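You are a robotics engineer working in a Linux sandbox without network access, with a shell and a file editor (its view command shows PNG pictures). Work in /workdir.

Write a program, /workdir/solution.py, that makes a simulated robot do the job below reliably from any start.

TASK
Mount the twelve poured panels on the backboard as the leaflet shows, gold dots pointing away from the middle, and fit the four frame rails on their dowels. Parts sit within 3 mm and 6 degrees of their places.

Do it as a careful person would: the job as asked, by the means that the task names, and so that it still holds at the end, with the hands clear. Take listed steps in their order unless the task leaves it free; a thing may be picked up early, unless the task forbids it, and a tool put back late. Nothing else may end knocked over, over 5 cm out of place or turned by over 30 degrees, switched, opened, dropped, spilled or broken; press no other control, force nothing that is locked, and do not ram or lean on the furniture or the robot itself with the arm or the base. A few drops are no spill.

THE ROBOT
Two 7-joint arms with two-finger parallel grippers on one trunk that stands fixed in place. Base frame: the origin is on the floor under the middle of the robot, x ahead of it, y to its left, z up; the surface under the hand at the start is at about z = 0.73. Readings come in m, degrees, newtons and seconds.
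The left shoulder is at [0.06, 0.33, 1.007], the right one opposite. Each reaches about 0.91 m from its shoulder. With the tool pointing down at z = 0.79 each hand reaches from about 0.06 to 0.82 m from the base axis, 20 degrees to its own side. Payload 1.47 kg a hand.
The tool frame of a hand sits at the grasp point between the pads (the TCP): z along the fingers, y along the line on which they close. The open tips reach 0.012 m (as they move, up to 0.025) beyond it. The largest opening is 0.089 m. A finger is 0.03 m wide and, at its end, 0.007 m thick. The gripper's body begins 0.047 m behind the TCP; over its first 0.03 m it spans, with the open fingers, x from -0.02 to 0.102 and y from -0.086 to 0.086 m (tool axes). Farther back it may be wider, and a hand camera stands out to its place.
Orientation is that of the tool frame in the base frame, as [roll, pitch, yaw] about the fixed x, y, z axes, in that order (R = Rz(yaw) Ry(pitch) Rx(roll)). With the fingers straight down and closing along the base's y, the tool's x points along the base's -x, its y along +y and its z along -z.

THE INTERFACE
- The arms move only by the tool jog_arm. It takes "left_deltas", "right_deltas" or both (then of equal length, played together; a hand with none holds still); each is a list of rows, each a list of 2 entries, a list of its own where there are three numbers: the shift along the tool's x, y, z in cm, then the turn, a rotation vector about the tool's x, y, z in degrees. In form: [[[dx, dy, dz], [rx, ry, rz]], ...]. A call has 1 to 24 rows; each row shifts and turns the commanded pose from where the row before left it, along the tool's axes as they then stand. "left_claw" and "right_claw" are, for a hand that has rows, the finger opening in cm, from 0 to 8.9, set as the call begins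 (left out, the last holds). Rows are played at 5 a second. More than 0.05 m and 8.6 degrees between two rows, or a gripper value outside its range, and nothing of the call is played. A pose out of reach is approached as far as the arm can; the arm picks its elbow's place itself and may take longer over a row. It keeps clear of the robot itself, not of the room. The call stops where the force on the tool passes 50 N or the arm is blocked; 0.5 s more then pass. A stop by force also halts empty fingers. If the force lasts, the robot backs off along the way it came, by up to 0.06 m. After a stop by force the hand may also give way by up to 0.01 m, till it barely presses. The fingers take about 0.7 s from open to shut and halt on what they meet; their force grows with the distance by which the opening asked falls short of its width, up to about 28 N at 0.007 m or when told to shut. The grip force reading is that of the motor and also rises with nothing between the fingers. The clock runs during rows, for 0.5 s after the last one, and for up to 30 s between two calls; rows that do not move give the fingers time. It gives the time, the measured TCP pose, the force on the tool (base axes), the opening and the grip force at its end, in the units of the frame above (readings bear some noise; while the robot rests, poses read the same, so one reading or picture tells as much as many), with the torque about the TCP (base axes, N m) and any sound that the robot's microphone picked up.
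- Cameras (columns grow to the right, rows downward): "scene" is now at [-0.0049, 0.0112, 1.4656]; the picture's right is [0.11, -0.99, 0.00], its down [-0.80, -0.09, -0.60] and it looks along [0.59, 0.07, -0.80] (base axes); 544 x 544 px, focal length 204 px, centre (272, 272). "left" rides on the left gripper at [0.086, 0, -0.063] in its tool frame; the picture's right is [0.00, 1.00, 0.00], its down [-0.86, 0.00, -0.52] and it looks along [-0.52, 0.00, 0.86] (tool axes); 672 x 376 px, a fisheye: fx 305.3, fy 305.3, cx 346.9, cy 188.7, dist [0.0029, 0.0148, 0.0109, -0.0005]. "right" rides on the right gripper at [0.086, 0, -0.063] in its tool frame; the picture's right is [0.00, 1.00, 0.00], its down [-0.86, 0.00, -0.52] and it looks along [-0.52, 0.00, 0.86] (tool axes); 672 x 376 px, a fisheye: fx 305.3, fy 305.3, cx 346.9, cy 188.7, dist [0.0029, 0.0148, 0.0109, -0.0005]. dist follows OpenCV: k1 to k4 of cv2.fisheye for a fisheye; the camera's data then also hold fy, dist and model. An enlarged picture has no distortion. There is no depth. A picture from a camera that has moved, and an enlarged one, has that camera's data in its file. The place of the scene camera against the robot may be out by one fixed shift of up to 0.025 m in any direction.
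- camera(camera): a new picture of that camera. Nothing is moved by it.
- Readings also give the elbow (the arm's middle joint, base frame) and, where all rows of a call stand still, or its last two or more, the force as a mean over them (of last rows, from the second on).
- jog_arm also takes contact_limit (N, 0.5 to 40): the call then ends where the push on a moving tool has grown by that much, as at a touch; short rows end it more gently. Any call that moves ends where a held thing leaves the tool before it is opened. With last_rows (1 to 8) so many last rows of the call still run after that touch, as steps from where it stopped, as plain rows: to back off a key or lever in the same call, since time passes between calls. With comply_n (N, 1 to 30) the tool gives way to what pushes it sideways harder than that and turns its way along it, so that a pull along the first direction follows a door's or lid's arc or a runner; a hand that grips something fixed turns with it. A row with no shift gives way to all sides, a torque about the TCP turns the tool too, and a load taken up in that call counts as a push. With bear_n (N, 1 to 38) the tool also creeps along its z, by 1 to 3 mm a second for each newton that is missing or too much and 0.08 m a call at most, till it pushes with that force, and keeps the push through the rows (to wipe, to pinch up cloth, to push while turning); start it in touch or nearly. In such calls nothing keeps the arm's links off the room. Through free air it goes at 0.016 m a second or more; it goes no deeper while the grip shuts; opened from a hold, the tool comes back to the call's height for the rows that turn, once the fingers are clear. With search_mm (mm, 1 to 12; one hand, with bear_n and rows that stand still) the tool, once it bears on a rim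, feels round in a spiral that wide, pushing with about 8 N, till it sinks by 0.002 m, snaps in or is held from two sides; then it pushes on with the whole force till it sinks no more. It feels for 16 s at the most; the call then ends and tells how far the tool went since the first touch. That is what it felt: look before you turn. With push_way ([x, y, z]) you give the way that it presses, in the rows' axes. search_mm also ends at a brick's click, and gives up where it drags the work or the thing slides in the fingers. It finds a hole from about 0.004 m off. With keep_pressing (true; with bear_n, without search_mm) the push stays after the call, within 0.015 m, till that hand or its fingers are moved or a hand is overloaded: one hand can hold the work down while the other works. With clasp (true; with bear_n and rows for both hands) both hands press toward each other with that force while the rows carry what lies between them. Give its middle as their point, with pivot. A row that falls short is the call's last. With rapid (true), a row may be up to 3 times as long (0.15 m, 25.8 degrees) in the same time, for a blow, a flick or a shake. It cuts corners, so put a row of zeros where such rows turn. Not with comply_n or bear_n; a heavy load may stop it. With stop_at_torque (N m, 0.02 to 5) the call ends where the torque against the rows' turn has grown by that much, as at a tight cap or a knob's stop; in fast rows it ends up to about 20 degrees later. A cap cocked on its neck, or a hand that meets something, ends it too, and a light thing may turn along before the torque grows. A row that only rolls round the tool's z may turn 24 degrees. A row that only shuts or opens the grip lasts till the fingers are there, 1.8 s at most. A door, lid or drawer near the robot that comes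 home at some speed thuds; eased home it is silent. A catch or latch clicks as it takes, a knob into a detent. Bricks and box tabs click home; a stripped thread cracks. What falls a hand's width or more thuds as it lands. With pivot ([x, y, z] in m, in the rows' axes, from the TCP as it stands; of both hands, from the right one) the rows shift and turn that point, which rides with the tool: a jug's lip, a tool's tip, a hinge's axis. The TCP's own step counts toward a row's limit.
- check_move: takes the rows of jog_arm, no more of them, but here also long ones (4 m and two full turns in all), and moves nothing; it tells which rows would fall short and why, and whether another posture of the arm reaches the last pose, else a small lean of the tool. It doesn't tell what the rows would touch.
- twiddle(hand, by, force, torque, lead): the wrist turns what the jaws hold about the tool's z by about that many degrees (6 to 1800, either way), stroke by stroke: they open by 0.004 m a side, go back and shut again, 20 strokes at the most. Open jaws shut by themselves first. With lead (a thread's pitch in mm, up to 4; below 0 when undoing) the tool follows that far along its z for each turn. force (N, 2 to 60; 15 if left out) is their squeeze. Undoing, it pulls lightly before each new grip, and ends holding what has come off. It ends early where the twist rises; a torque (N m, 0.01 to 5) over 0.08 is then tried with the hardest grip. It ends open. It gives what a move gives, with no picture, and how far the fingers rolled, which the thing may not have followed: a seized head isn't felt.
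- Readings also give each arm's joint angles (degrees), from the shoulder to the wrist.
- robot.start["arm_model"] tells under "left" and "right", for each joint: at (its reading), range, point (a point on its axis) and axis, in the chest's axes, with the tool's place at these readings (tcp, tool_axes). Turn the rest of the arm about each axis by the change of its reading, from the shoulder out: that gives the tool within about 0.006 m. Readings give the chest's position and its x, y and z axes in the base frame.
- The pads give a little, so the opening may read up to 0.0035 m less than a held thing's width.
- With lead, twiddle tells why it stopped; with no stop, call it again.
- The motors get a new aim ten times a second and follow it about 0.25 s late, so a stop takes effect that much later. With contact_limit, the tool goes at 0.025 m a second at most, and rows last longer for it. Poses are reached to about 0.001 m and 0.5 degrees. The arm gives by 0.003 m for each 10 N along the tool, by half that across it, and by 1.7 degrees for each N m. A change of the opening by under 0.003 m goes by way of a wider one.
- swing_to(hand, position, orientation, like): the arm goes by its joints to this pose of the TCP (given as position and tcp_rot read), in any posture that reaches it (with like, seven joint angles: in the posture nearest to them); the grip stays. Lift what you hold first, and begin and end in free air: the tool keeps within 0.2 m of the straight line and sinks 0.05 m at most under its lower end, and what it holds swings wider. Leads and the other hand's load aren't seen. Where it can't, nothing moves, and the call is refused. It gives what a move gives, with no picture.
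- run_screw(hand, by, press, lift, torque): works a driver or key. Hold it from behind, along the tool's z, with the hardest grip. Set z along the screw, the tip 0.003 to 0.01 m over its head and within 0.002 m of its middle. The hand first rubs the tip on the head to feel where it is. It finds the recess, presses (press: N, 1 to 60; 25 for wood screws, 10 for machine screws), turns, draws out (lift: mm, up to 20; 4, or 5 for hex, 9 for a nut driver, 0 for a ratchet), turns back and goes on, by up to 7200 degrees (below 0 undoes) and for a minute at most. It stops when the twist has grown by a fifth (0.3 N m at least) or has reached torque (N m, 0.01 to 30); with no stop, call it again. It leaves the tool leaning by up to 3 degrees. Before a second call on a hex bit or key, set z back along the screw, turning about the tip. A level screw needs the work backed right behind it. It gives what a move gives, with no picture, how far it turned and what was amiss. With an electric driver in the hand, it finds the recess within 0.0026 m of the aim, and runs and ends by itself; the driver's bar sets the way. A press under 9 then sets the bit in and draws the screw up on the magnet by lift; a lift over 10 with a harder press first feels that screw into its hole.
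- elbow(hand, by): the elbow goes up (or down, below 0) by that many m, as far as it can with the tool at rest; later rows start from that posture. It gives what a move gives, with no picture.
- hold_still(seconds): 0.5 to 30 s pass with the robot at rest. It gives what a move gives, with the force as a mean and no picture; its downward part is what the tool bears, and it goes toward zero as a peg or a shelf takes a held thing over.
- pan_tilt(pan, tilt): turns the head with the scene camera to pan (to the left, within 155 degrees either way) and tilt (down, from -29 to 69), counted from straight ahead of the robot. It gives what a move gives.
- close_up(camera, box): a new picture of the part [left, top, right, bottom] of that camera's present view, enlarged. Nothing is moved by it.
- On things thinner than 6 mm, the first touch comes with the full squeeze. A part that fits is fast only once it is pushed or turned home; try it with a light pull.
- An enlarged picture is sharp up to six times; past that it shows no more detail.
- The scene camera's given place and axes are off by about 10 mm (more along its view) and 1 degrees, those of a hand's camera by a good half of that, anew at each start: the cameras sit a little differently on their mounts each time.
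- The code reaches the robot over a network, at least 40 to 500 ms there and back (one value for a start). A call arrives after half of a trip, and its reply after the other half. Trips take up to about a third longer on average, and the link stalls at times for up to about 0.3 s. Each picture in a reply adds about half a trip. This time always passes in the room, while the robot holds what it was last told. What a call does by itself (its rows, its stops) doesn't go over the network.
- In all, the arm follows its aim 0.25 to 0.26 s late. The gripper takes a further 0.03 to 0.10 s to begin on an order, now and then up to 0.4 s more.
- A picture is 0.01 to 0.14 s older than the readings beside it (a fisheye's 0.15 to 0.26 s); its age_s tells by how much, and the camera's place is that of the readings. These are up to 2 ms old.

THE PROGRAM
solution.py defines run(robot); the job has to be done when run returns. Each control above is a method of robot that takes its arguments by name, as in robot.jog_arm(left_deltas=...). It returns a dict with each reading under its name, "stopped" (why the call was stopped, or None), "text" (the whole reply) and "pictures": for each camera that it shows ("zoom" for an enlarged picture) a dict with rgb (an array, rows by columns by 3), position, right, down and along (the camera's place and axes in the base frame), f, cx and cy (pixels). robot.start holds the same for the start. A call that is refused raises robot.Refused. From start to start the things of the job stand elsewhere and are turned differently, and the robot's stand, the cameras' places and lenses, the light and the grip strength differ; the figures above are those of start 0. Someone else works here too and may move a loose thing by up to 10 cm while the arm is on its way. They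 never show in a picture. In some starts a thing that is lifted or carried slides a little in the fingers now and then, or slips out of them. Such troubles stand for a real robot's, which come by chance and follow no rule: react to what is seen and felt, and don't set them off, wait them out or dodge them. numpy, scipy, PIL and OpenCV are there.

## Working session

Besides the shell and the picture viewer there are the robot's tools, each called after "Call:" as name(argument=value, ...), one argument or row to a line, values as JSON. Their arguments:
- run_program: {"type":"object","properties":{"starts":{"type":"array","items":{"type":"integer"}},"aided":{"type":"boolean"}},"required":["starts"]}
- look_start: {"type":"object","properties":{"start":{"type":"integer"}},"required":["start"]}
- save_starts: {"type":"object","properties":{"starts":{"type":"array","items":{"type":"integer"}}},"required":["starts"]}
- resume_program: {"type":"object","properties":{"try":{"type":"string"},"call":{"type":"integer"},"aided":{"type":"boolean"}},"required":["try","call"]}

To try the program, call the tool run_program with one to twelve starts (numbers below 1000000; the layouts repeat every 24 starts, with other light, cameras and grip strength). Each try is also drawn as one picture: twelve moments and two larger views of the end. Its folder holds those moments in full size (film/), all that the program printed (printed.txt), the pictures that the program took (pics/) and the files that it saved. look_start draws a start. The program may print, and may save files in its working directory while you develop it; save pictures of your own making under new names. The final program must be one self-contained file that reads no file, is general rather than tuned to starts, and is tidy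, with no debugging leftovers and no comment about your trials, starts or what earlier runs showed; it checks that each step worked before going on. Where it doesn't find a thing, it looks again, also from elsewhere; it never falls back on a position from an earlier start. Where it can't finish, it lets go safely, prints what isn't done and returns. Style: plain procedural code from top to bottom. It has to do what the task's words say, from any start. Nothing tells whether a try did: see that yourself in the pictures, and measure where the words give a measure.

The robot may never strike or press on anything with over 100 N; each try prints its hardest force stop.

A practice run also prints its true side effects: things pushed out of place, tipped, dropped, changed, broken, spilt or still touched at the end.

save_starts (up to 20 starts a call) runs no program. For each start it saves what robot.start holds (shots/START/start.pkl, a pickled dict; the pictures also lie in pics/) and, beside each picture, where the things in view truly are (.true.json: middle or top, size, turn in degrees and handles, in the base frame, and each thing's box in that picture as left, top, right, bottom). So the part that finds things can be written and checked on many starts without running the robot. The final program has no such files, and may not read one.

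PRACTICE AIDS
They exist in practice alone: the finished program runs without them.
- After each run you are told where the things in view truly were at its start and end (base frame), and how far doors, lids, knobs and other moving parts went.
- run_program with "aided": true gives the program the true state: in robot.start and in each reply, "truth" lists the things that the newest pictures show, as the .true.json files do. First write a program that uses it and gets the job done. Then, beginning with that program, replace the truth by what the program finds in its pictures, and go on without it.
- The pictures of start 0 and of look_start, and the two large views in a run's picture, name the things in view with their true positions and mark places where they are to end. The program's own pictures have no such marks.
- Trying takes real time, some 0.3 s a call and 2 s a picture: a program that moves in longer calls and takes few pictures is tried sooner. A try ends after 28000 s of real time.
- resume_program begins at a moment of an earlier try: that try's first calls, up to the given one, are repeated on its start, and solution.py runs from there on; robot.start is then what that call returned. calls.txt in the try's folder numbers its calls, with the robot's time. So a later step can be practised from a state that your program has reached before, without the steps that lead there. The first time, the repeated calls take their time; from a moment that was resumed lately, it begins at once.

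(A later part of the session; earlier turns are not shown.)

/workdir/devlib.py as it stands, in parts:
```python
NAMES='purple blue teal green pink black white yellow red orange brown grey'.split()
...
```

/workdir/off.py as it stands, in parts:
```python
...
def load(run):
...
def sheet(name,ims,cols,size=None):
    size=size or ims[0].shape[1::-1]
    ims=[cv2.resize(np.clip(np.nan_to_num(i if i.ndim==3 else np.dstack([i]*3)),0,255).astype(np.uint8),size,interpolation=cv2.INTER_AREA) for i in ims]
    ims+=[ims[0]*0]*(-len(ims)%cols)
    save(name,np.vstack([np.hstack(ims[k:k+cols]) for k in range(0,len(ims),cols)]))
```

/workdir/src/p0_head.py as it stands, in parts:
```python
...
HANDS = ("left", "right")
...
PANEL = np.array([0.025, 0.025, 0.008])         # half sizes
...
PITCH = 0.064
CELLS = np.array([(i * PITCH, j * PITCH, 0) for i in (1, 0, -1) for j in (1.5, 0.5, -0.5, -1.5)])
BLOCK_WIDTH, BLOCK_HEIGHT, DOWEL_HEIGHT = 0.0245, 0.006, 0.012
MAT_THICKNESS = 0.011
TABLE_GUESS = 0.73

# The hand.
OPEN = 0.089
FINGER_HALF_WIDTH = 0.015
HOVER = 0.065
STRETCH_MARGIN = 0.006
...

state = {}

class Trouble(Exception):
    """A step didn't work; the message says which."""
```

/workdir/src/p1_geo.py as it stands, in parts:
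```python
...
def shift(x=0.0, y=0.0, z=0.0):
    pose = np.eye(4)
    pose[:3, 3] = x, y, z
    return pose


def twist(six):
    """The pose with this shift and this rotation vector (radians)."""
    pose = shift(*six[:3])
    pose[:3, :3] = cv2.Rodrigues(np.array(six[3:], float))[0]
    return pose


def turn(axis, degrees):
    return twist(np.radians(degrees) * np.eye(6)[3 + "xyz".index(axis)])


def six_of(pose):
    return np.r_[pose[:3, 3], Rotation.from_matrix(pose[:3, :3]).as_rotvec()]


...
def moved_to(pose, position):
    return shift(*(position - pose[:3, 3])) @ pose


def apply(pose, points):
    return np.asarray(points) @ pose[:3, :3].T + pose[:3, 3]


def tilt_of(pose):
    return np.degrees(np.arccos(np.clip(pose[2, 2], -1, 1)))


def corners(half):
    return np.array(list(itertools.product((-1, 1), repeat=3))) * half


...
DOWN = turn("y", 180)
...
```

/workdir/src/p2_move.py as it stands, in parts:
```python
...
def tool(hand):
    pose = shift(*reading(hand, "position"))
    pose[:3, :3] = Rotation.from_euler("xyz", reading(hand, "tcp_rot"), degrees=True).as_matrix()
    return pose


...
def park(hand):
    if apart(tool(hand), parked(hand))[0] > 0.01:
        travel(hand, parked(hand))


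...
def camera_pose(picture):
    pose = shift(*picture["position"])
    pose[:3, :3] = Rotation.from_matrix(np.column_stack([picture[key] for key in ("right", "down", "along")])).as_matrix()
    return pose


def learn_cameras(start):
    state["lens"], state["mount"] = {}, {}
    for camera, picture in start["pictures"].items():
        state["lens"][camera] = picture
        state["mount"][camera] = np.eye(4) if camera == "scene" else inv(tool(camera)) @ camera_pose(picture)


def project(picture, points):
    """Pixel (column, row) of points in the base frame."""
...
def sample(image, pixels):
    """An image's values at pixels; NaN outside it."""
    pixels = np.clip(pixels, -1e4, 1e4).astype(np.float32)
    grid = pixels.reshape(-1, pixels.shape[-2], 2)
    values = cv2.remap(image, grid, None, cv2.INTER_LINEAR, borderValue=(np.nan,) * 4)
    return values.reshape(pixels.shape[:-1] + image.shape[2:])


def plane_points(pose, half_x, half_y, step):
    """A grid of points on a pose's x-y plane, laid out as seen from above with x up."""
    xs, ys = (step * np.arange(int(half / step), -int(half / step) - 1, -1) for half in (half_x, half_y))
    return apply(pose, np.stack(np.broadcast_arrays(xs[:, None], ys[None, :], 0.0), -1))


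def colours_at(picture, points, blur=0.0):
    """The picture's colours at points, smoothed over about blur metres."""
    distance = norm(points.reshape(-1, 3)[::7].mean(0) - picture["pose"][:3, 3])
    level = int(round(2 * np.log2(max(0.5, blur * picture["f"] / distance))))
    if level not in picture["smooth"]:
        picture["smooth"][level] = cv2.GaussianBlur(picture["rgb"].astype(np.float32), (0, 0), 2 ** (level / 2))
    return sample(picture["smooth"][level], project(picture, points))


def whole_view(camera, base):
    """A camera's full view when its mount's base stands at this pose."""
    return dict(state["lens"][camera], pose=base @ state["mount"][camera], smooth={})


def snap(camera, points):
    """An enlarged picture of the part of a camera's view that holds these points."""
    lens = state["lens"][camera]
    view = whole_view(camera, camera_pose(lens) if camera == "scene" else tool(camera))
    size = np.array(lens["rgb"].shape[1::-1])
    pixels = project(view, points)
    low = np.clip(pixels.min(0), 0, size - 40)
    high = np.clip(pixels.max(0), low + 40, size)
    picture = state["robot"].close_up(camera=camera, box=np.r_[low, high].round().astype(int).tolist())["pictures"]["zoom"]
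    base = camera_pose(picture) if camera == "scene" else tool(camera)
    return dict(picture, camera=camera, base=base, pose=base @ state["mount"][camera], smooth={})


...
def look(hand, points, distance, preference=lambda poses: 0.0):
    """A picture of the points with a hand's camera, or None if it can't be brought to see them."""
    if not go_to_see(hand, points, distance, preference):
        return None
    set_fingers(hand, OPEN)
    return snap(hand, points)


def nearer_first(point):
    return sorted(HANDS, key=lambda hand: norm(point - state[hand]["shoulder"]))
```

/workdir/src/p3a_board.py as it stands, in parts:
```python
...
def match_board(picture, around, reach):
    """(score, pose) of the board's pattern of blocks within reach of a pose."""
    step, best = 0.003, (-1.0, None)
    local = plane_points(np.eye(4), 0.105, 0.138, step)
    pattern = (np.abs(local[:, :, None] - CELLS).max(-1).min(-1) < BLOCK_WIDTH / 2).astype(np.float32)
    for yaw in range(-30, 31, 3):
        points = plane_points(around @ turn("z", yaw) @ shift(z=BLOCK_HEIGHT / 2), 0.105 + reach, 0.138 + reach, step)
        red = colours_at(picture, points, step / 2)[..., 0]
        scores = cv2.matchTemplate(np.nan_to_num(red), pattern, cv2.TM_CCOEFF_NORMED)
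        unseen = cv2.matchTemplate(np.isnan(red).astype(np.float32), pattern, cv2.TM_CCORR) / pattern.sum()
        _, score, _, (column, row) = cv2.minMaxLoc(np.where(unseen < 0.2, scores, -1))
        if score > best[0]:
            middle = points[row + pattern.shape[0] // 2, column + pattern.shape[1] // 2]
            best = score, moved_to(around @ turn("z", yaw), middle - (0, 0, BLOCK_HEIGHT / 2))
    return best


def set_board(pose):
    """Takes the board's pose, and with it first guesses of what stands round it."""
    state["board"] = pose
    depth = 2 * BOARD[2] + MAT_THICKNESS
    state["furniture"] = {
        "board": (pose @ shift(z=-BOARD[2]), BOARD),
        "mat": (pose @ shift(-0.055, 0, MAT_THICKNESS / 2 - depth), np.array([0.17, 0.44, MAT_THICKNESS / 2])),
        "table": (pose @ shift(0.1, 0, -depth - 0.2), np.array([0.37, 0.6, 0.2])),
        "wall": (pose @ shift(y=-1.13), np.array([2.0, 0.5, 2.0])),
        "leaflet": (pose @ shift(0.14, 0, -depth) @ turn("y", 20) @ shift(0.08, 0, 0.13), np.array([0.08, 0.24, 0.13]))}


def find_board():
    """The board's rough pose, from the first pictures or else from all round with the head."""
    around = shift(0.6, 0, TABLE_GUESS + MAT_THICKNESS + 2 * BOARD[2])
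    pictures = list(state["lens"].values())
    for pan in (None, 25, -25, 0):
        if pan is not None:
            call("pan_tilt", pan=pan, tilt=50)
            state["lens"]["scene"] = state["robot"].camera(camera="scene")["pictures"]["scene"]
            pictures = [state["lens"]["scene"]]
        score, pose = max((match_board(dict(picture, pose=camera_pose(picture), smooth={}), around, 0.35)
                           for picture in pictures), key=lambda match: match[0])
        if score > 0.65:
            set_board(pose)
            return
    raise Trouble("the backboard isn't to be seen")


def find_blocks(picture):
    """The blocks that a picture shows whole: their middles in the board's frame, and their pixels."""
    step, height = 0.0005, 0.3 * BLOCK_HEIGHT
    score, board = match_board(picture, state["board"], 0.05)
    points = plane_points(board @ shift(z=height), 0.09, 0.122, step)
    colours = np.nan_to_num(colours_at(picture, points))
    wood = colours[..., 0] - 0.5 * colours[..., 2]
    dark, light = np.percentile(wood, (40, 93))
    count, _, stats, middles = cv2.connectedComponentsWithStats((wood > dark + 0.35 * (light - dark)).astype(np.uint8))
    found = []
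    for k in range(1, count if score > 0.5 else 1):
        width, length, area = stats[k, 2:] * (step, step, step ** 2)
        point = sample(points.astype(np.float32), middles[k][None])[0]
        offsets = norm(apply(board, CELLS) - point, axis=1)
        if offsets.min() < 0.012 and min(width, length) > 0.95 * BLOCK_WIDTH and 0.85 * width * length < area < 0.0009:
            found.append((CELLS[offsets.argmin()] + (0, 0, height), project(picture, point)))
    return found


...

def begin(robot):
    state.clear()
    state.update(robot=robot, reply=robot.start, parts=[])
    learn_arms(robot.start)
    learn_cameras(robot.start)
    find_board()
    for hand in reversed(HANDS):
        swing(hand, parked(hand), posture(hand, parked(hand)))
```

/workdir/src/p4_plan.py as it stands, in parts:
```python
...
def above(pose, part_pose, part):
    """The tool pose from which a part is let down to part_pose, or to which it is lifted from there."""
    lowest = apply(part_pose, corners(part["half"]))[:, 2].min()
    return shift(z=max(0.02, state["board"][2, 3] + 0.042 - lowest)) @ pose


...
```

View /workdir/v/a.png

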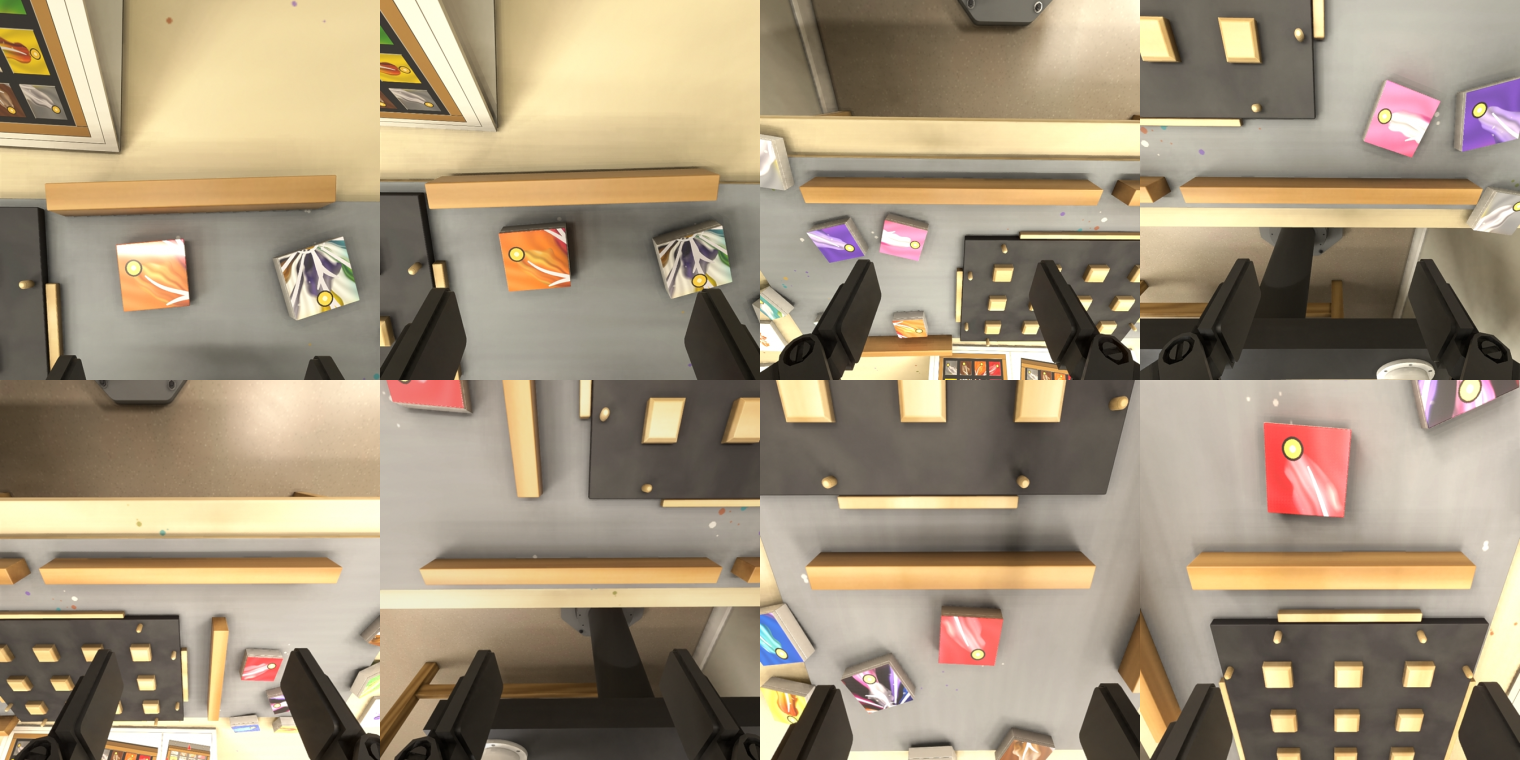

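```bash
cd /workdir && export OMP_NUM_THREADS=1 OPENBLAS_NUM_THREADS=1 && python - <<'E'
p='src/p2_move.py'; s=open(p).read()
a=s.index('def colours_at'); b=s.index('def whole_view')
s=s[:a]+'''def smoothed(picture, point, blur):
    """The picture in balanced colours, smoothed over about blur metres at a point."""
    width = blur * picture["f"] / norm(point - picture["pose"][:3, 3])
    level = int(round(2 * np.log2(max(0.5, width))))
    if level not in picture["smooth"]:
        balanced = picture["rgb"] * state["balance"][picture["camera"]].astype(np.float32)
        picture["smooth"][level] = cv2.GaussianBlur(balanced, (0, 0), 2 ** (level / 2))
    return picture["smooth"][level]


def colours_at(picture, points, blur=0.0):
    return sample(smoothed(picture, points.reshape(-1, 3)[::7].mean(0), blur), project(picture, points))


'''+s[b:]
s=s.replace('''    state["lens"], state["mount"] = {}, {}
    for camera, picture in start["pictures"].items():
        state["lens"][camera] = picture
''','''    state["lens"], state["mount"], state["balance"] = {}, {}, {}
    for camera, picture in start["pictures"].items():
        state["lens"][camera], state["balance"][camera] = picture, np.ones(3)
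''')
s=s.replace('''pose=base @ state["mount"][camera], smooth={})


def snap''','''camera=camera, pose=base @ state["mount"][camera], smooth={})


def snap''')
s+='''
# ---------------------------------------------------------------- fitting edges

def cut_up(edges, length):
    """Short pieces of edges (pairs of points), clear of their ends, and the edge that each is from."""
    pieces, sources = [], []
    for k, (first, last) in enumerate(edges):
        span = norm(last - first)
        count = int(np.clip(span / length, 2, 14))
        stops = first + np.linspace(0.002, span - 0.002, count + 1)[:, None] * (last - first) / span
        pieces += list(zip(stops, stops[1:]))
        sources += [k] * count
    return np.array(pieces), np.array(sources)


def rim(half, height):
    """The four edges of a level rectangle, clockwise as seen from above."""
    points = np.array([(1, 1, 0), (1, -1, 0), (-1, -1, 0), (-1, 1, 0)]) * half + (0, 0, height)
    return np.stack([points, np.roll(points, -1, 0)], 1)


def find_edges(picture, pieces, reach, weigh=None):
    """Where a picture shows pieces of edges, within reach: pixels, normals and how clearly (0 to 1).

    A normal points to the left of its piece. weigh(right, left) rates the colours on the two sides of an edge.
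    """
    ends = project(picture, pieces)
    middle, way = ends.mean(1), ends[:, 1] - ends[:, 0]
    normal = way[:, ::-1] * (1, -1) / norm(way, axis=1)[:, None]
    ticks = np.linspace(-1.3, 1.3, 53)
    width = reach * picture["f"] / norm(pieces.mean(1) - picture["pose"][:3, 3], axis=1)
    grid = (middle[:, None, None] + (width[:, None] * ticks)[..., None, None] * normal[:, None, None]
            + np.linspace(-0.5, 0.5, 9)[:, None] * way[:, None, None])
    profile = sample(smoothed(picture, pieces.mean((0, 1)), reach / 16), grid).mean(2)
    right, left = profile[:, :-10], profile[:, 10:]
    slope = np.nan_to_num(norm(profile[:, 6:-4] - profile[:, 4:-6], axis=-1))
    contrast = np.nan_to_num(norm(left - right, axis=-1) / (norm(left + right, axis=-1) + 60))
    rating = np.nan_to_num(weigh(right, left)) if weigh else np.ones_like(slope)
    before, here, after = slope[:, :-2], slope[:, 1:-1], slope[:, 2:]
    merit = (here > before) * (here >= after) * here * rating[:, 1:-1] * (1 - 0.5 * ticks[6:-6] ** 2)
    best = np.arange(len(pieces)), merit.argmax(1)
    offset = ticks[6:-6][best[1]] + 0.025 * ((after - before) / np.maximum(2 * here - before - after, 1e-6))[best]
    clear = (merit[best] > 0) * (np.minimum(1, contrast / 0.05) * rating)[:, 1:-1][best]
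    return middle + (np.clip(offset, -1, 1) * width)[:, None] * normal, normal, clear


def edge_errors(picture, points, found):
    """How far points lie from the edges found for them, in mm across the line of sight."""
    pixels, normal, _ = found
    size = 1000 * norm(points - picture["pose"][:3, 3], axis=1) / picture["f"]
    return ((project(picture, points) - pixels) * normal).sum(1) * size

'''
open(p,'w').write(s)

p='src/p3a_board.py'; s=open(p).read()
a=s.index('def find_blocks'); b=s.index('def begin')
s=s[:a]+'''def block_edges(picture, board, reach):
    """The edges of the blocks' shoulders that stand out against the board: points on them, and where they show."""
    pieces, _ = cut_up(np.vstack([rim(BLOCK, BLOCK[2]) + cell for cell in CELLS]), 0.01)
    points = pieces.mean(1)
    outward = np.cross((0, 0, 1), pieces[:, 1] - pieces[:, 0])
    sight = points - apply(inv(board), picture["pose"][:3, 3])
    slope = (sight * outward).sum(1) / norm(outward, axis=1) / -sight[:, 2]
    found = find_edges(picture, apply(board, pieces), reach, lambda inside, outside: inside[..., 0] > 1.3 * outside[..., 0])
    good = (slope > 0) & (slope < 0.95) & (found[2] > 0.5)
    return points[good], [values[good] for values in found]


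def fit_cameras(pictures):
    """Fits the board's pose and the cameras' mounts to pictures of the bare board; returns the misfit in mm."""
    cameras = sorted({picture["camera"] for picture in pictures})
    spread = np.concatenate([[0.1, 0.1, 0.03, 1e-6, 1e-6, 0.3]] + [
        [0.02] * 6 if camera == "scene" else [0.008] * 3 + [0.015] * 3 for camera in cameras])
    board, mounts = state["board"], dict(state["mount"])

    def misfit(scaled):
        changes = [twist(six) for six in (scaled * spread).reshape(-1, 6)]
        errors = [0.1 * scaled]
        for picture, (points, found) in zip(pictures, edges):
            camera = picture["camera"]
            view = dict(picture, pose=picture["base"] @ mounts[camera] @ changes[1 + cameras.index(camera)])
            errors.append(edge_errors(view, apply(board @ changes[0], points), found))
        return np.concatenate(errors)

    scaled = np.zeros(len(spread))
    edges = [block_edges(picture, picture["board"], 0.007) for picture in pictures]
    for tolerance in (3.0, 0.5, 0.2):
        fit = least_squares(misfit, scaled, loss="soft_l1", f_scale=tolerance)
        scaled = fit.x
        changes = [twist(six) for six in (scaled * spread).reshape(-1, 6)]
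        set_board(board @ changes[0])
        for camera, change in zip(cameras, changes[1:]):
            state["mount"][camera] = mounts[camera] @ change
        for picture in pictures:
            picture.update(pose=picture["base"] @ state["mount"][picture["camera"]], board=state["board"])
        edges = [block_edges(picture, state["board"], 0.002) for picture in pictures]
    return np.median(np.abs(fit.fun))


def shows_board(picture):
    """Whether a picture shows the bare board; if so, its grey sets that camera's colour balance."""
    score, picture["board"] = match_board(picture, state["board"], 0.05)
    if score > 0.65:
        between = apply(picture["board"], CELLS[:8] - (PITCH / 2, 0, 0))
        grey = np.nanmedian(sample(cv2.blur(picture["rgb"].astype(np.float32), (9, 9)), project(picture, between)), 0)
        state["balance"][picture["camera"]] = grey.mean() / grey
    return score > 0.65


def calibrate():
    """Looks at the board from several sides with each hand, and with the head."""
    pictures = []
    points = apply(state["board"], corners(np.array([0.085, 0.117, 0])))
    for hand in HANDS:
        line = state["board"][:3, 3] - state[hand]["shoulder"]
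        for spin, lean in ((-140, 0), (-80, 30), (0, 30), (80, 0), (140, 10)):
            wanted = turn("z", np.degrees(np.arctan2(line[1], line[0])) + spin + 180) @ DOWN @ turn("y", lean)
            picture = look(hand, points, 0.28, lambda poses: 3 * (2 - poses[:, :3, 0] @ wanted[:3, 0] - poses[:, :3, 2] @ wanted[:3, 2]))
            if picture and shows_board(picture):
                pictures.append(picture)
        if sum(picture["camera"] == hand for picture in pictures) < 3:
            raise Trouble(f"the {hand} camera doesn't make out the backboard")
        fit_cameras(pictures)
        park(hand)
    picture = snap("scene", apply(state["board"], corners(np.array([0.15, 0.18, 0]))))
    state["head is fitted"] = shows_board(picture)
    if fit_cameras(pictures + [picture] * state["head is fitted"]) > 0.5:
        raise Trouble("the pictures of the backboard don't agree")


'''+s[b:]
s=s.replace('''    pictures = list(state["lens"].values())
''','''    cameras = list(state["lens"])
''').replace('''            pictures = [state["lens"]["scene"]]
''','''            cameras = ["scene"]
''').replace('''        score, pose = max((match_board(dict(picture, pose=camera_pose(picture), smooth={}), around, 0.35)
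                           for picture in pictures), key=lambda match: match[0])
''','''        score, pose = max((match_board(whole_view(camera, mount_base(camera)), around, 0.35) for camera in cameras),
                          key=lambda match: match[0])
''').replace('BLOCK_WIDTH / 2','BLOCK[0]').replace('BLOCK_HEIGHT / 2','BLOCK[2]')
open(p,'w').write(s)
p='src/p2_move.py'; s=open(p).read()
s=s.replace('''def whole_view''','''def mount_base(camera):
    """The pose that a camera's mount is counted from."""
    return camera_pose(state["lens"][camera]) if camera == "scene" else tool(camera)


def whole_view''')
s=s.replace('''    lens = state["lens"][camera]
    view = whole_view(camera, camera_pose(lens) if camera == "scene" else tool(camera))
    size = np.array(lens["rgb"].shape[1::-1])
''','''    view = whole_view(camera, mount_base(camera))
    size = np.array(view["rgb"].shape[1::-1])
''')
open(p,'w').write(s)
p='src/p0_head.py'; s=open(p).read()
s=s.replace('''BLOCK_WIDTH, BLOCK_HEIGHT, DOWEL_HEIGHT = 0.0245, 0.006, 0.012
''','''BLOCK = np.array([0.0128, 0.0128, 0.006])        # half widths, and the height of its shoulder
DOWEL_HEIGHT = 0.012
''')
open(p,'w').write(s)
E
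cat > t.py <<'E'
exec(open('off.py').read())
R=load('008')
P=[p for p in R['pics'] if p['tag']=='cal']
for w in (0.0124,0.0126,0.0128,0.013):
    BLOCK[:2]=w
    for c in HANDS: state['mount'][c]=inv([p for p in P if p['camera']==c][0]['base'])@camera_pose([p for p in P if p['camera']==c][0])
    state['mount']['scene']=np.eye(4); state['board']=shift(0.70,0,0.751)
    for p in P: p['pose']=p['base']@state['mount'][p['camera']]
    t0=time.time(); ok=[shows_board(p) for p in P]
    m=fit_cameras(P); print(w,m,six_of(state['board']),[state['mount'][c][:3,3] for c in HANDS],sum(ok),time.time()-t0)
for p in P:
    pts,f=block_edges(p,state['board'],0.002); e=edge_errors(p,apply(state['board'],pts),f); print(len(pts),e.mean().round(2),e.std().round(2))
print(state['balance'])
E
python t.py
```

```text
0.0124 0.11711198704689296 [ 0.6951 -0.0003  0.7522  0.      0.     -0.001 ] [array([ 0.0904, -0.0053, -0.063 ]), array([ 0.0919, -0.0015, -0.0715])] 11 5.060223817825317
0.0126 0.1082666136720271 [ 0.6951 -0.0003  0.7518  0.     -0.     -0.0014] [array([ 0.0904, -0.0054, -0.0631]), array([ 0.0918, -0.0016, -0.0716])] 11 3.8835482597351074
0.0128 0.13925628812419266 [ 0.6951 -0.0003  0.7514  0.     -0.     -0.0015] [array([ 0.0903, -0.0053, -0.0632]), array([ 0.0918, -0.0018, -0.0717])] 11 3.550715923309326
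0.013 0.182415095210344 [ 0.6951 -0.0003  0.751  -0.     -0.     -0.0016] [array([ 0.0903, -0.0052, -0.0633]), array([ 0.0917, -0.0019, -0.0719])] 11 3.461693048477173
40 0.06 0.38
54 0.25 0.23
48 0.2 0.21
44 0.09 0.29
56 0.07 0.25
44 0.06 0.24
42 0.06 0.2
48 0.05 0.24
62 0.28 0.17
48 0.05 0.23
32 0.05 0.14
{'scene': array([0.9023, 0.9953, 1.1274], dtype=float32), 'right': array([0.9318, 0.9859, 1.0958], dtype=float32), 'left': array([0.9171, 0.9923, 1.1089], dtype=float32)}
```

```bash
cd /workdir && export OMP_NUM_THREADS=1 OPENBLAS_NUM_THREADS=1 && sed -i 's/BLOCK = np.array(\[0.0128, 0.0128, 0.006\]) /BLOCK = np.array([0.0125, 0.0125, 0.007]) /' src/p0_head.py && python - <<'E'
p='src/p0_head.py'; s=open(p).read()
s=s.replace('''TABLE_GUESS = 0.73
''','''TABLE_GUESS = 0.73
FRAME = np.array([0.117, 0.149, 0.0])           # round the finished work
SKETCH_SCALE = 0.441                            # of the leaflet's picture from above
SHEET = np.array([0.149, 0.21, 0.03])           # the leaflet on its stand
SHEET_MIDDLE = (0.085, 0.127, -0.03)            # from that picture's middle
''')
open(p,'w').write(s)
E
cat > src/p3b_see.py <<'E'

# ---------------------------------------------------------------- the leaflet

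def find_sketch(picture):
    """The pose of the leaflet's picture from above, with x up the sheet; or None."""
    local = plane_points(np.eye(4), FRAME[0] - 0.02, FRAME[1] - 0.02, 0.003)
    pattern = (np.abs(local[:, :, None] - CELLS).max(-1).min(-1) < PANEL[0]).astype(np.float32)
    outline = rim(FRAME, 0)[:, 0] * SKETCH_SCALE
    lens = np.array([[picture["f"], 0, picture["cx"] - 0.5], [0, picture["f"], picture["cy"] - 0.5], [0, 0, 1]])
    blue, best = picture["rgb"][..., 2], (0.55, None)
    for share in (0.45, 0.6, 0.75):
        dark = (blue < share * np.percentile(blue, 90)).astype(np.uint8)
        for contour in cv2.findContours(dark, cv2.RETR_LIST, cv2.CHAIN_APPROX_NONE)[0]:
            quad = cv2.approxPolyDP(contour, 0.02 * len(contour), True)[:, 0].astype(float)
            if len(quad) != 4 or cv2.contourArea(contour) < 3000:
                continue
            quad = quad[np.argsort(np.arctan2(*(quad - quad.mean(0)).T[::-1]))]
            for first in range(4):
                pixels = np.roll(quad, first, 0)
                _, spin, place = cv2.solvePnP(outline, pixels, lens, None, flags=cv2.SOLVEPNP_IPPE)
                pose = picture["pose"] @ twist(np.r_[place.ravel(), spin.ravel()])
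                misfit = np.abs(project(picture, apply(pose, outline)) - pixels).max() / len(contour)
                if pose[2, 0] > 0.4 and misfit < 0.005:
                    seen = np.nan_to_num(colours_at(picture, apply(pose, local * SKETCH_SCALE)).max(-1))
                    best = max(best, (correlation(seen, pattern), pose), key=lambda match: match[0])
    return best[1]


def correlation(a, b):
    a, b = a - a.mean(), b - b.mean()
    return float((a * b).sum() / (norm(a) * norm(b) + 1e-9))


def learn_panels(picture, sketch):
    """Cuts the twelve panels' faces out of the leaflet's picture from above."""
    edges = np.vstack([rim(FRAME, 0)] + [rim(PANEL * (1, 1, 0), 0) + cell for cell in CELLS]) * SKETCH_SCALE
    pieces, _ = cut_up(edges, 0.01)
    for reach in (0.0015, 0.0008):
        sketch = fit_pose([(picture, pieces.mean(1), find_edges(picture, apply(sketch, pieces), reach))], sketch)
    for k, cell in enumerate(CELLS):
        points = apply(sketch, plane_points(shift(*cell), PANEL[0], PANEL[1], FACE_STEP) * SKETCH_SCALE)
        state["parts"].append({"name": f"panel {k % 4 + 1} of row {k // 4 + 1}", "half": PANEL, "pose": None,
                               "face": colours_at(picture, points), "place": shift(*cell) @ shift(z=PANEL[2])})
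    state["furniture"]["leaflet"] = sketch @ shift(*SHEET_MIDDLE), SHEET


def read_leaflet():
    """Finds the leaflet behind the board and learns from it which panel goes where, and which way round."""
    for side, distance in ((-0.08, 0.3), (-0.16, 0.33), (0.05, 0.33), (-0.05, 0.42), (0.18, 0.35)):
        area = state["board"] @ shift(0.19, side, 0.03) @ turn("y", -60)
        for hand in nearer_first(area[:3, 3]):
            picture = look(hand, apply(area, corners(np.array([0.075, 0.5 * distance, 0.02]))), distance,
                           lambda poses: 4 * (poses[:, 0, 3] - area[0, 3] + 0.2))
            sketch = find_sketch(picture) if picture else None
            if sketch is not None:
                learn_panels(snap(hand, apply(sketch, corners(FRAME * SKETCH_SCALE * 1.1))), sketch)
                return
    raise Trouble("the leaflet's picture from above isn't to be seen")


# ---------------------------------------------------------------- panels

def face_pattern(colours, blur):
    """A face's colours without their slow changes, such as glare and shade."""
    sharp = cv2.GaussianBlur(colours, (0, 0), blur / FACE_STEP)
    pattern = (sharp - cv2.GaussianBlur(colours, (0, 0), max(0.009, 4 * blur) / FACE_STEP))[1:-1, 1:-1]
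    return pattern / (norm(pattern) + 1e-6)


def face_at(picture, pose):
    points = plane_points(pose @ shift(z=PANEL[2]), PANEL[0], PANEL[1], FACE_STEP)
    return np.nan_to_num(colours_at(picture, points, FACE_STEP / 2))


def face_score(picture, part, pose):
    """How like a panel's face the picture is at a pose, up to 1."""
    seen = face_at(picture, pose)[1:-1, 1:-1]
    face = part["face"][1:-1, 1:-1]
    return min(float((face_pattern(seen, 0.001) * face_pattern(face, 0.001)).sum()), correlation(seen, face))


def fit_panel(picture, part, pose, spread=LOOSE):
    """A panel's pose in a picture, from a rough one: first by its face, then by its edges; or None."""
    six = np.zeros(6)
    for blur in (0.003, 0.0012):
        wanted = face_pattern(part["face"], blur)

        def misfit(scaled):
            return np.r_[(face_pattern(face_at(picture, pose @ twist(scaled * spread)), blur) - wanted).ravel(), 0.1 * scaled]

        six = least_squares(misfit, six, jac=lambda scaled: slopes(misfit, scaled, 0.02), max_nfev=12, xtol=0.01, ftol=0.005).x
    fitted = pose @ twist(six * spread)
    pieces, sources = cut_up(rim(PANEL * (1, 1, 0), PANEL[2]), 0.006)
    for reach in (0.0025, 0.0015, 0.001):
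        found = find_edges(picture, apply(fitted, pieces), reach)
        fitted = fit_pose([(picture, pieces.mean(1), found)], fitted, spread)
    held = found[2] * (np.abs(edge_errors(picture, apply(fitted, pieces.mean(1)), found)) < 0.4)
    return fitted, face_score(picture, part, fitted), np.bincount(sources, held) / np.bincount(sources)


def slopes(function, at, step):
    here = function(at)
    return np.column_stack([(function(at + change) - here) / step for change in step * np.eye(len(at))])


def spot_panels(picture, area, half_x, half_y, parts):
    """For each of these panels, its likeliest rough pose (score, pose) in an area of a picture."""
    step, best = 2 * FACE_STEP, [(0.0, None)] * len(parts)
    radius = np.hypot(half_x, half_y) + PANEL[0]
    for yaw in range(0, 90, 15):
        points = plane_points(area @ turn("z", yaw), radius, radius, step)
        seen = np.nan_to_num(colours_at(picture, points, 0.0015))
        for k, part in enumerate(parts):
            small = cv2.GaussianBlur(part["face"], (0, 0), 0.0015 / FACE_STEP)[3:-3:2, 3:-3:2]
            for quarter in range(4):
                face = np.ascontiguousarray(np.rot90(small, quarter))
                by_pattern = cv2.matchTemplate(seen, face, cv2.TM_CCOEFF_NORMED)
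                by_colour = cv2.matchTemplate(seen.reshape(len(seen), -1), face.reshape(len(face), -1), cv2.TM_CCOEFF_NORMED)
                _, score, _, (column, row) = cv2.minMaxLoc((by_pattern + by_colour[:, ::3]) / 2)
                if score > best[k][0]:
                    middle = points[row + len(face) // 2, column + len(face) // 2] - (0, 0, PANEL[2])
                    best[k] = score, moved_to(area @ turn("z", yaw + 90 * quarter), middle)
    return best

E
cat >> src/p2_move.py <<'E'

def fit_pose(sightings, pose, spread=LOOSE):
    """The pose near this one that suits the sightings (picture, points in its frame, edges found) best."""
    def misfit(scaled):
        moved = pose @ twist(scaled * spread)
        return np.concatenate([edge_errors(picture, apply(moved, points), found) * found[2]
                               for picture, points, found in sightings] + [0.3 * scaled])

    rough = least_squares(misfit, np.zeros(6), loss="soft_l1", f_scale=0.3, xtol=1e-3, ftol=1e-3)
    return pose @ twist(least_squares(misfit, rough.x, loss="cauchy", f_scale=0.25, xtol=1e-3, ftol=1e-4).x * spread)

E
sed -i 's/^state = {}/# Seeing.\nFACE_STEP = 0.001\nLOOSE = np.array([0.01, 0.01, 0.01, 0.25, 0.25, 0.25])    # how far a pose may be out, in m and radians\n\nstate = {}/' src/p0_head.py
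cat >> off.py <<'E'
def recal(R):
    P=[p for p in R['pics'] if p['tag']=='cal']
    for c in HANDS:
        p=[p for p in P if p['camera']==c][0]; state['mount'][c]=inv(p['base'])@camera_pose(p)
    state['mount']['scene']=np.eye(4)
    for p in P: p['pose']=p['base']@state['mount'][p['camera']]
    P=[p for p in P if shows_board(p)]; m=fit_cameras(P)
    for p in R['pics']: p['pose']=p['base']@state['mount'][p['camera']]; p['smooth']={}
    return m
def perr(pose,t):
    yaw=np.degrees(np.arctan2(pose[1,0]-pose[0,1],pose[0,0]+pose[1,1]))
    e=(yaw-t['yaw']-(0 if 'rail' in t['name'] else 90)+180)%360-180
    if 'rail' in t['name']: e=(np.degrees(np.arctan2(pose[1,0],pose[0,0]))-t['yaw']+90)%180-90
    return np.r_[1000*(pose[:3,3]-t['centre']),e,tilt_of(pose),t['tilt']].round(1)
E
cat > t.py <<'E'
exec(open('off.py').read())
R=load('008'); print(recal(R),six_of(state['board'])); state['parts']=[]
p=[p for p in R['pics'] if p['tag']=='leaflet'][0]
t0=time.time(); sk=find_sketch(p); print(six_of(sk),tilt_of(sk),time.time()-t0)
learn_panels(p,sk); print(six_of(state['furniture']['leaflet'][0]))
sheet('a',[q['face'] for q in state['parts']],4,(200,200))
T={n:[t for t in R['truth'] if t['name'].startswith(n)][0] for n in NAMES}
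for p in R['pics']:
    if p['tag'] in NAMES:
        k=NAMES.index(p['tag']); t=T[p['tag']]; part=state['parts'][k]
        pose=shift(t['centre'][0]+0.003,t['centre'][1]-0.003,0.749)@turn('z',t['yaw']+97); t0=time.time()
        f,s,e=fit_panel(p,part,pose); print(p['tag'],perr(f,t),round(s,2),e.round(1),round(time.time()-t0,2))
for p,(y,x) in zip([p for p in R['pics'] if p['tag']=='survey'],itertools.product((0.42,0.17,-0.17,-0.42),(-0.14,0.08))):
    t0=time.time(); B=spot_panels(p,state['board']@shift(x,y,0.006),0.13,0.17,state['parts']); print('tile',round(time.time()-t0,1))
    for n,part,(s,pose) in zip(NAMES,state['parts'],B):
        if s>0.5 or norm(pose[:3,3]-T[n]['centre'])<0.02:
            f,s2,e=fit_panel(p,part,pose); print('  ',n,round(s,2),perr(f,T[n]),round(s2,2),e.round(1))
E
python t.py
```

```text
0.09214615887806135 [ 0.6951 -0.0004  0.7507  0.      0.     -0.0014]
[ 0.8922 -0.1234  0.7898 -0.0231 -1.0415 -0.0397] 59.68388750898902 0.09469032287597656
[ 0.9659  0.0011  0.8492 -0.0261 -1.0429 -0.0401]
teal [ 0.3  0.3 -1.2 -0.8 15.  15. ] 0.91 [1. 1. 1. 1.] 0.16
grey [-0.6 -0.4 -1.2  0.1  1.1  0. ] 0.81 [1.  0.9 0.9 0.8] 0.15
white [-0.6  0.1 -1.7 -0.5  1.   0. ] 0.81 [1.  1.  1.  0.9] 0.16
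purple [-1.   0.8 -2.8 -0.2  0.7  0. ] 0.9 [1. 1. 1. 1.] 0.21
orange [-0.3 -0.6 -0.9  0.3  1.   0. ] 0.74 [1. 1. 1. 1.] 0.16
pink [-0.5 -0.5 -1.1 -0.2  0.2  0. ] 0.82 [0.9 1.  1.  1. ] 0.14
red [-0.1  0.  -1.3 -0.1  0.7  0. ] 0.85 [1. 1. 1. 1.] 0.15
blue [-0.4 -0.3 -2.6 -0.5 15.4 14. ] 0.89 [1. 1. 1. 1.] 0.17
black [ 0.6 -0.4 -1.5 -0.4  0.2  0. ] 0.91 [1. 1. 1. 1.] 0.15
yellow [-0.3  0.4 -1.8  0.4 13.9 14. ] 0.89 [1. 1. 1. 1.] 0.21
brown [ 0.6 -0.7 -2.1  0.2  0.1  0. ] 0.92 [1. 1. 1. 1.] 0.22
green [-0.1 -0.8 -1.6 -0.2 19.1 19. ] 0.43 [1.  0.9 1.  1. ] 0.27
tile 9.4
   purple 0.58 [ 21.5 589.6   2.2 156.8   1.3   0. ] 0.26 [0. 0. 0. 0.]
   blue 0.67 [-199.8   92.     9.7  -14.7   33.    14. ] 0.43 [0. 0. 0. 0.]
   teal 0.64 [-304.2  696.1    8.   139.9    6.2   15. ] 0.54 [0.2 0.  0.1 0.3]
   green 0.89 [ 2.   1.9 -5.7 -0.7 18.9 19. ] 0.87 [1.  1.  0.8 0.8]
   pink 0.61 [ 23.1 652.3  16.6   8.4  30.    0. ] 0.46 [0.2 0.6 0.1 0.3]
   black 0.55 [-241.4  -48.5   -4.5  -27.2    9.1    0. ] 0.46 [0.1 0.  0.1 0. ]
   yellow 0.6 [-316.5  122.8   -2.   -83.3    5.1   14. ] 0.23 [0. 0. 0. 0.]
   red 0.72 [-66.2 163.3  -2.4 -15.2   1.6   0. ] 0.31 [0.9 0.8 0.8 1. ]
   orange 0.66 [ -99.5  782.1   -1.6 -140.4   17.2    0. ] 0.45 [0. 0. 0. 0.]
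   brown 0.95 [ 0.7  0.8 -3.9  0.2  0.6  0. ] 0.92 [0.7 0.8 1.  0.8]
   grey 0.73 [ -63.2  950.    10.9 -162.5   18.1    0. ] 0.34 [0. 0. 0. 0.]
tile 9.2
   purple 0.65 [ 168.1  618.7    8.4 -132.7   35.8    0. ] 0.5 [0.2 0.4 0.8 0.1]
   blue 0.88 [  0.3   0.5 -10.8  -0.2  14.3  14. ] 0.83 [1.  1.  0.  0.9]
   teal 0.61 [ 52.  768.9  20.3 126.8  34.6  15. ] 0.56 [0.1 0.2 0.5 0.8]
   green 0.84 [-1.   2.  -5.7 -0.7 18.8 19. ] 0.9 [0.9 1.  0.9 0.8]
   pink 0.75 [ 96.2 497.6  12.3  45.4  23.1   0. ] 0.48 [0.2 0.2 0.2 0.2]
   black 0.88 [-0.1 -0.  -2.9  0.7  4.3  0. ] 0.82 [0.8 1.  0.8 0.9]
   yellow 0.97 [-0.1  0.9 -3.5  0.4 14.4 14. ] 0.92 [0.9 1.  1.  1. ]
   red 0.96 [-0.8 -0.5 -4.1  0.   0.6  0. ] 0.89 [1. 1. 1. 1.]
   orange 0.68 [-11.8 764.3   4.1  30.4  10.5   0. ] 0.46 [0.1 0.  0.  0.1]
   brown 0.7 [  79.1 -156.9   24.    24.    14.2    0. ] 0.48 [0.7 0.2 0.7 0.4]
   grey 0.72 [109.  593.3  -0.9 -80.8   0.9   0. ] 0.31 [0. 0. 0. 0.]
tile 9.2
   purple 0.63 [-158.1  418.8    1.5 -170.    10.2    0. ] 0.49 [0.1 0.  0.3 0.1]
   blue 0.55 [-249.1  -26.8   -4.    79.5   24.3   14. ] 0.19 [0. 0. 0. 0.]
   teal 0.66 [-87.2 553.1  10.  -47.9  31.9  15. ] 0.62 [0.  0.  0.2 0. ]
   green 0.62 [ -21.8 -245.1    0.9 -122.2    5.2   19. ] 0.51 [0.1 0.1 0.1 0. ]
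   pink 0.7 [ 90.9 490.8  10.4  52.9  10.2   0. ] 0.49 [0.1 0.2 0.1 0.1]
   black 0.65 [-119.7 -118.6    6.1 -118.5    5.9    0. ] 0.51 [0.  0.  0.1 0. ]
   yellow 0.54 [-425.1  -72.3    6.1  -11.8    3.    14. ] 0.18 [0. 0. 0. 0.]
   red 0.76 [-0.6  0.2 -1.9 -0.3  1.9  0. ] 0.63 [0.9 1.  1.  0.8]
   orange 0.58 [-376.3  258.7    7.5  174.5    4.5    0. ] 0.16 [0. 0. 0. 0.]
   brown 0.65 [  77.  -234.9   -2.5  -86.5    8.6    0. ] 0.52 [0.  0.1 0.  0.1]
   grey 0.72 [ 17.1 329.4   0.1  42.2   6.8   0. ] 0.47 [0.  0.1 0.  0. ]
tile 9.2
   purple 0.63 [ 168.8  620.6   -7.1 -132.7   11.7    0. ] 0.45 [0.2 0.3 0.7 0.1]
   blue 0.93 [ 0.7 -0.1 -4.5 -0.6 14.7 14. ] 0.9 [1.  1.  0.9 1. ]
   teal 0.67 [ 41.6 491.8  12.8 -47.7  27.4  15. ] 0.64 [0.  0.  0.1 0.1]
   green 0.62 [ -37.1 -243.2   17.5 -124.8    8.5   19. ] 0.48 [0.1 0.1 0.1 0. ]
   pink 0.76 [ 88.9 490.7   8.2  52.   33.3   0. ] 0.53 [0.2 0.1 0.1 0.1]
   black 0.85 [ 0.3 -0.5 -0.2 -0.5  2.   0. ] 0.8 [0.8 0.5 0.7 0.9]
   red 0.92 [ 0.5 -0.4 -0.3  0.5  2.6  0. ] 0.85 [1. 1. 1. 1.]
   orange 0.59 [-90.9 498.3  10.9  64.6  13.2   0. ] 0.42 [0.2 0.2 0.1 0.2]
   brown 0.67 [  79.3 -169.5   35.4   34.1   18.8    0. ] 0.37 [0.2 0.2 0.3 0.3]
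   grey 0.72 [ 133.6  706.1   -1.2 -150.1    3.4    0. ] 0.42 [0. 0. 0. 0.]
tile 9.3
   purple 0.97 [ 0.5 -0.2  1.5  0.8  4.6  0. ] 0.93 [1. 1. 1. 1.]
   blue 0.74 [-251.8 -570.6    1.9  -63.9    6.7   14. ] 0.61 [0.1 0.1 0.3 0.1]
   teal 0.68 [-288.2  290.2   22.3   91.2    7.8   15. ] 0.55 [0.4 0.1 0.1 0.4]
   green 0.54 [-227.5 -538.2   22.2  159.2   19.3   19. ] 0.27 [0.1 0.1 0.  0. ]
   pink 0.81 [ 0.3 -0.8 -1.8 -0.1  1.9  0. ] 0.71 [1. 1. 1. 1.]
   black 0.52 [-350.3 -503.1   18.4  -96.3   25.8    0. ] 0.4 [0.  0.3 0.4 0.1]
   yellow 0.59 [-422.6 -626.    14.8 -152.4    8.2   14. ] 0.22 [0.  0.  0.1 0.1]
   red 0.53 [-278.1 -530.7   -2.4  -85.6    3.8    0. ] 0.18 [0.  0.  0.3 0. ]
   orange 0.51 [-332.9  -49.1    2.8   -8.7   18.2    0. ] 0.14 [0.  0.1 0.  0. ]
   brown 0.63 [-142.4 -498.3   -5.8 -174.7   16.1    0. ] 0.41 [0.  0.1 0.1 0. ]
   grey 0.74 [-74.4 208.8  -6.1 -35.1   8.1   0. ] 0.46 [0.2 0.3 0.1 0.1]
tile 9.4
   purple 0.63 [  78.9   61.3   25.6 -129.1   19.3    0. ] 0.28 [0. 0. 0. 0.]
   blue 0.62 [-180.4 -508.1   11.4  170.    15.6   14. ] 0.34 [0. 0. 0. 0.]
   teal 0.67 [-71.3 415.2  14.9  29.2  44.4  15. ] 0.65 [0.1 0.  0.  0.2]
   green 0.58 [ 160.9 -675.6    0.7  -11.    50.7   19. ] 0.43 [0.  0.7 0.  0. ]
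   black 0.66 [ 196.4 -404.1    1.8  -27.7    5.3    0. ] 0.58 [0.1 0.  0.  0.3]
   yellow 0.55 [ -47.8 -577.3    0.7   21.6   14.4   14. ] 0.43 [0.1 0.1 0.1 0.2]
   red 0.6 [ 169.6 -442.7    5.4  164.4   18.3    0. ] 0.37 [0.2 0.  0.3 0. ]
   orange 0.81 [ 0.1 -0.7 -2.6  0.3  1.   0. ] 0.76 [1. 1. 1. 1.]
   brown 0.65 [ 285.2 -618.1    8.6  105.6   27.     0. ] 0.47 [0.1 0.2 0.3 0.2]
   grey 0.73 [ 342.7  378.7   -2.9 -166.3   13.9    0. ] 0.49 [0. 0. 0. 0.]
tile 9.4
   purple 0.98 [-0.4  0.2 -2.1  0.7  2.1  0. ] 0.94 [0.8 1.  1.  0.7]
   blue 0.76 [-252.5 -568.9   -7.1  -65.2   20.    14. ] 0.69 [0.1 0.2 0.2 0.1]
   teal 0.91 [-3.1 -0.3  1.2 -4.5 14.6 15. ] 0.91 [0.4 0.9 0.1 0.9]
   green 0.65 [ -45.8 -955.8    3.5  142.7   18.5   19. ] 0.46 [0. 0. 0. 0.]
   black 0.66 [-312.2 -797.2   -0.3   66.3   13.3    0. ] 0.47 [0. 0. 0. 1.]
   white 0.54 [-266.8  -38.3    1.8  -39.4   14.1    0. ] 0.4 [0.  0.1 0.2 0.1]
   yellow 0.63 [-170.1 -921.6    4.5   15.3    0.3   14. ] -0.01 [0. 0. 0. 0.]
   red 0.68 [ -15.1 -760.9    3.3  154.9    8.     0. ] 0.52 [0. 0. 0. 0.]
   orange 0.59 [-114.5 -328.9    0.3 -154.2    5.8    0. ] 0.31 [0. 0. 0. 0.]
   brown 0.68 [-118.8 -837.4   29.8   16.    44.4    0. ] 0.44 [0.1 0.  1.  0. ]
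   grey 0.92 [-0.9  0.4 -2.2  0.1  0.5  0. ] 0.94 [1.  1.  0.8 0.9]
tile 9.3
   purple 0.63 [ 128.  -146.4   -4.1  113.5   12.6    0. ] 0.5 [0.3 0.4 0.3 0.2]
   blue 0.66 [-208.1 -671.    12.   -31.7    9.4   14. ] 0.38 [0.  0.  0.2 0. ]
   teal 0.93 [-0.4 -0.1 -3.5 -0.8 14.8 15. ] 0.91 [1.  0.9 0.8 0.9]
   green 0.63 [ 221.6 -905.5   -3.1  144.5   10.3   19. ] 0.53 [0. 0. 0. 0.]
   pink 0.56 [ 207.  -306.2   -4.2 -176.9   17.8    0. ] 0.36 [0.  0.3 0.4 0.1]
   black 0.58 [  13.4 -573.2    2.4   71.9   17.9    0. ] 0.36 [0.1 0.4 0.  0.3]
   white 0.87 [-0.  -0.1 -1.  -0.4  0.6  0. ] 0.84 [1.  1.  0.9 1. ]
   yellow 0.66 [  63.3 -828.6    1.8   21.7   15.3   14. ] 0.32 [0. 0. 0. 0.]
   red 0.63 [ 253.5 -705.1   -4.1  153.8    7.2    0. ] 0.53 [0. 0. 0. 0.]
   orange 0.66 [  -2.8 -264.2    4.1   35.5    6.4    0. ] 0.45 [0. 0. 0. 0.]
   brown 0.59 [ 147.  -999.     7.4  162.3   16.5    0. ] 0.21 [0.  0.1 0.1 0. ]
   grey 0.71 [469.3  93.2  -2.3 112.5   5.5   0. ] 0.39 [0. 0. 0. 0.]
```

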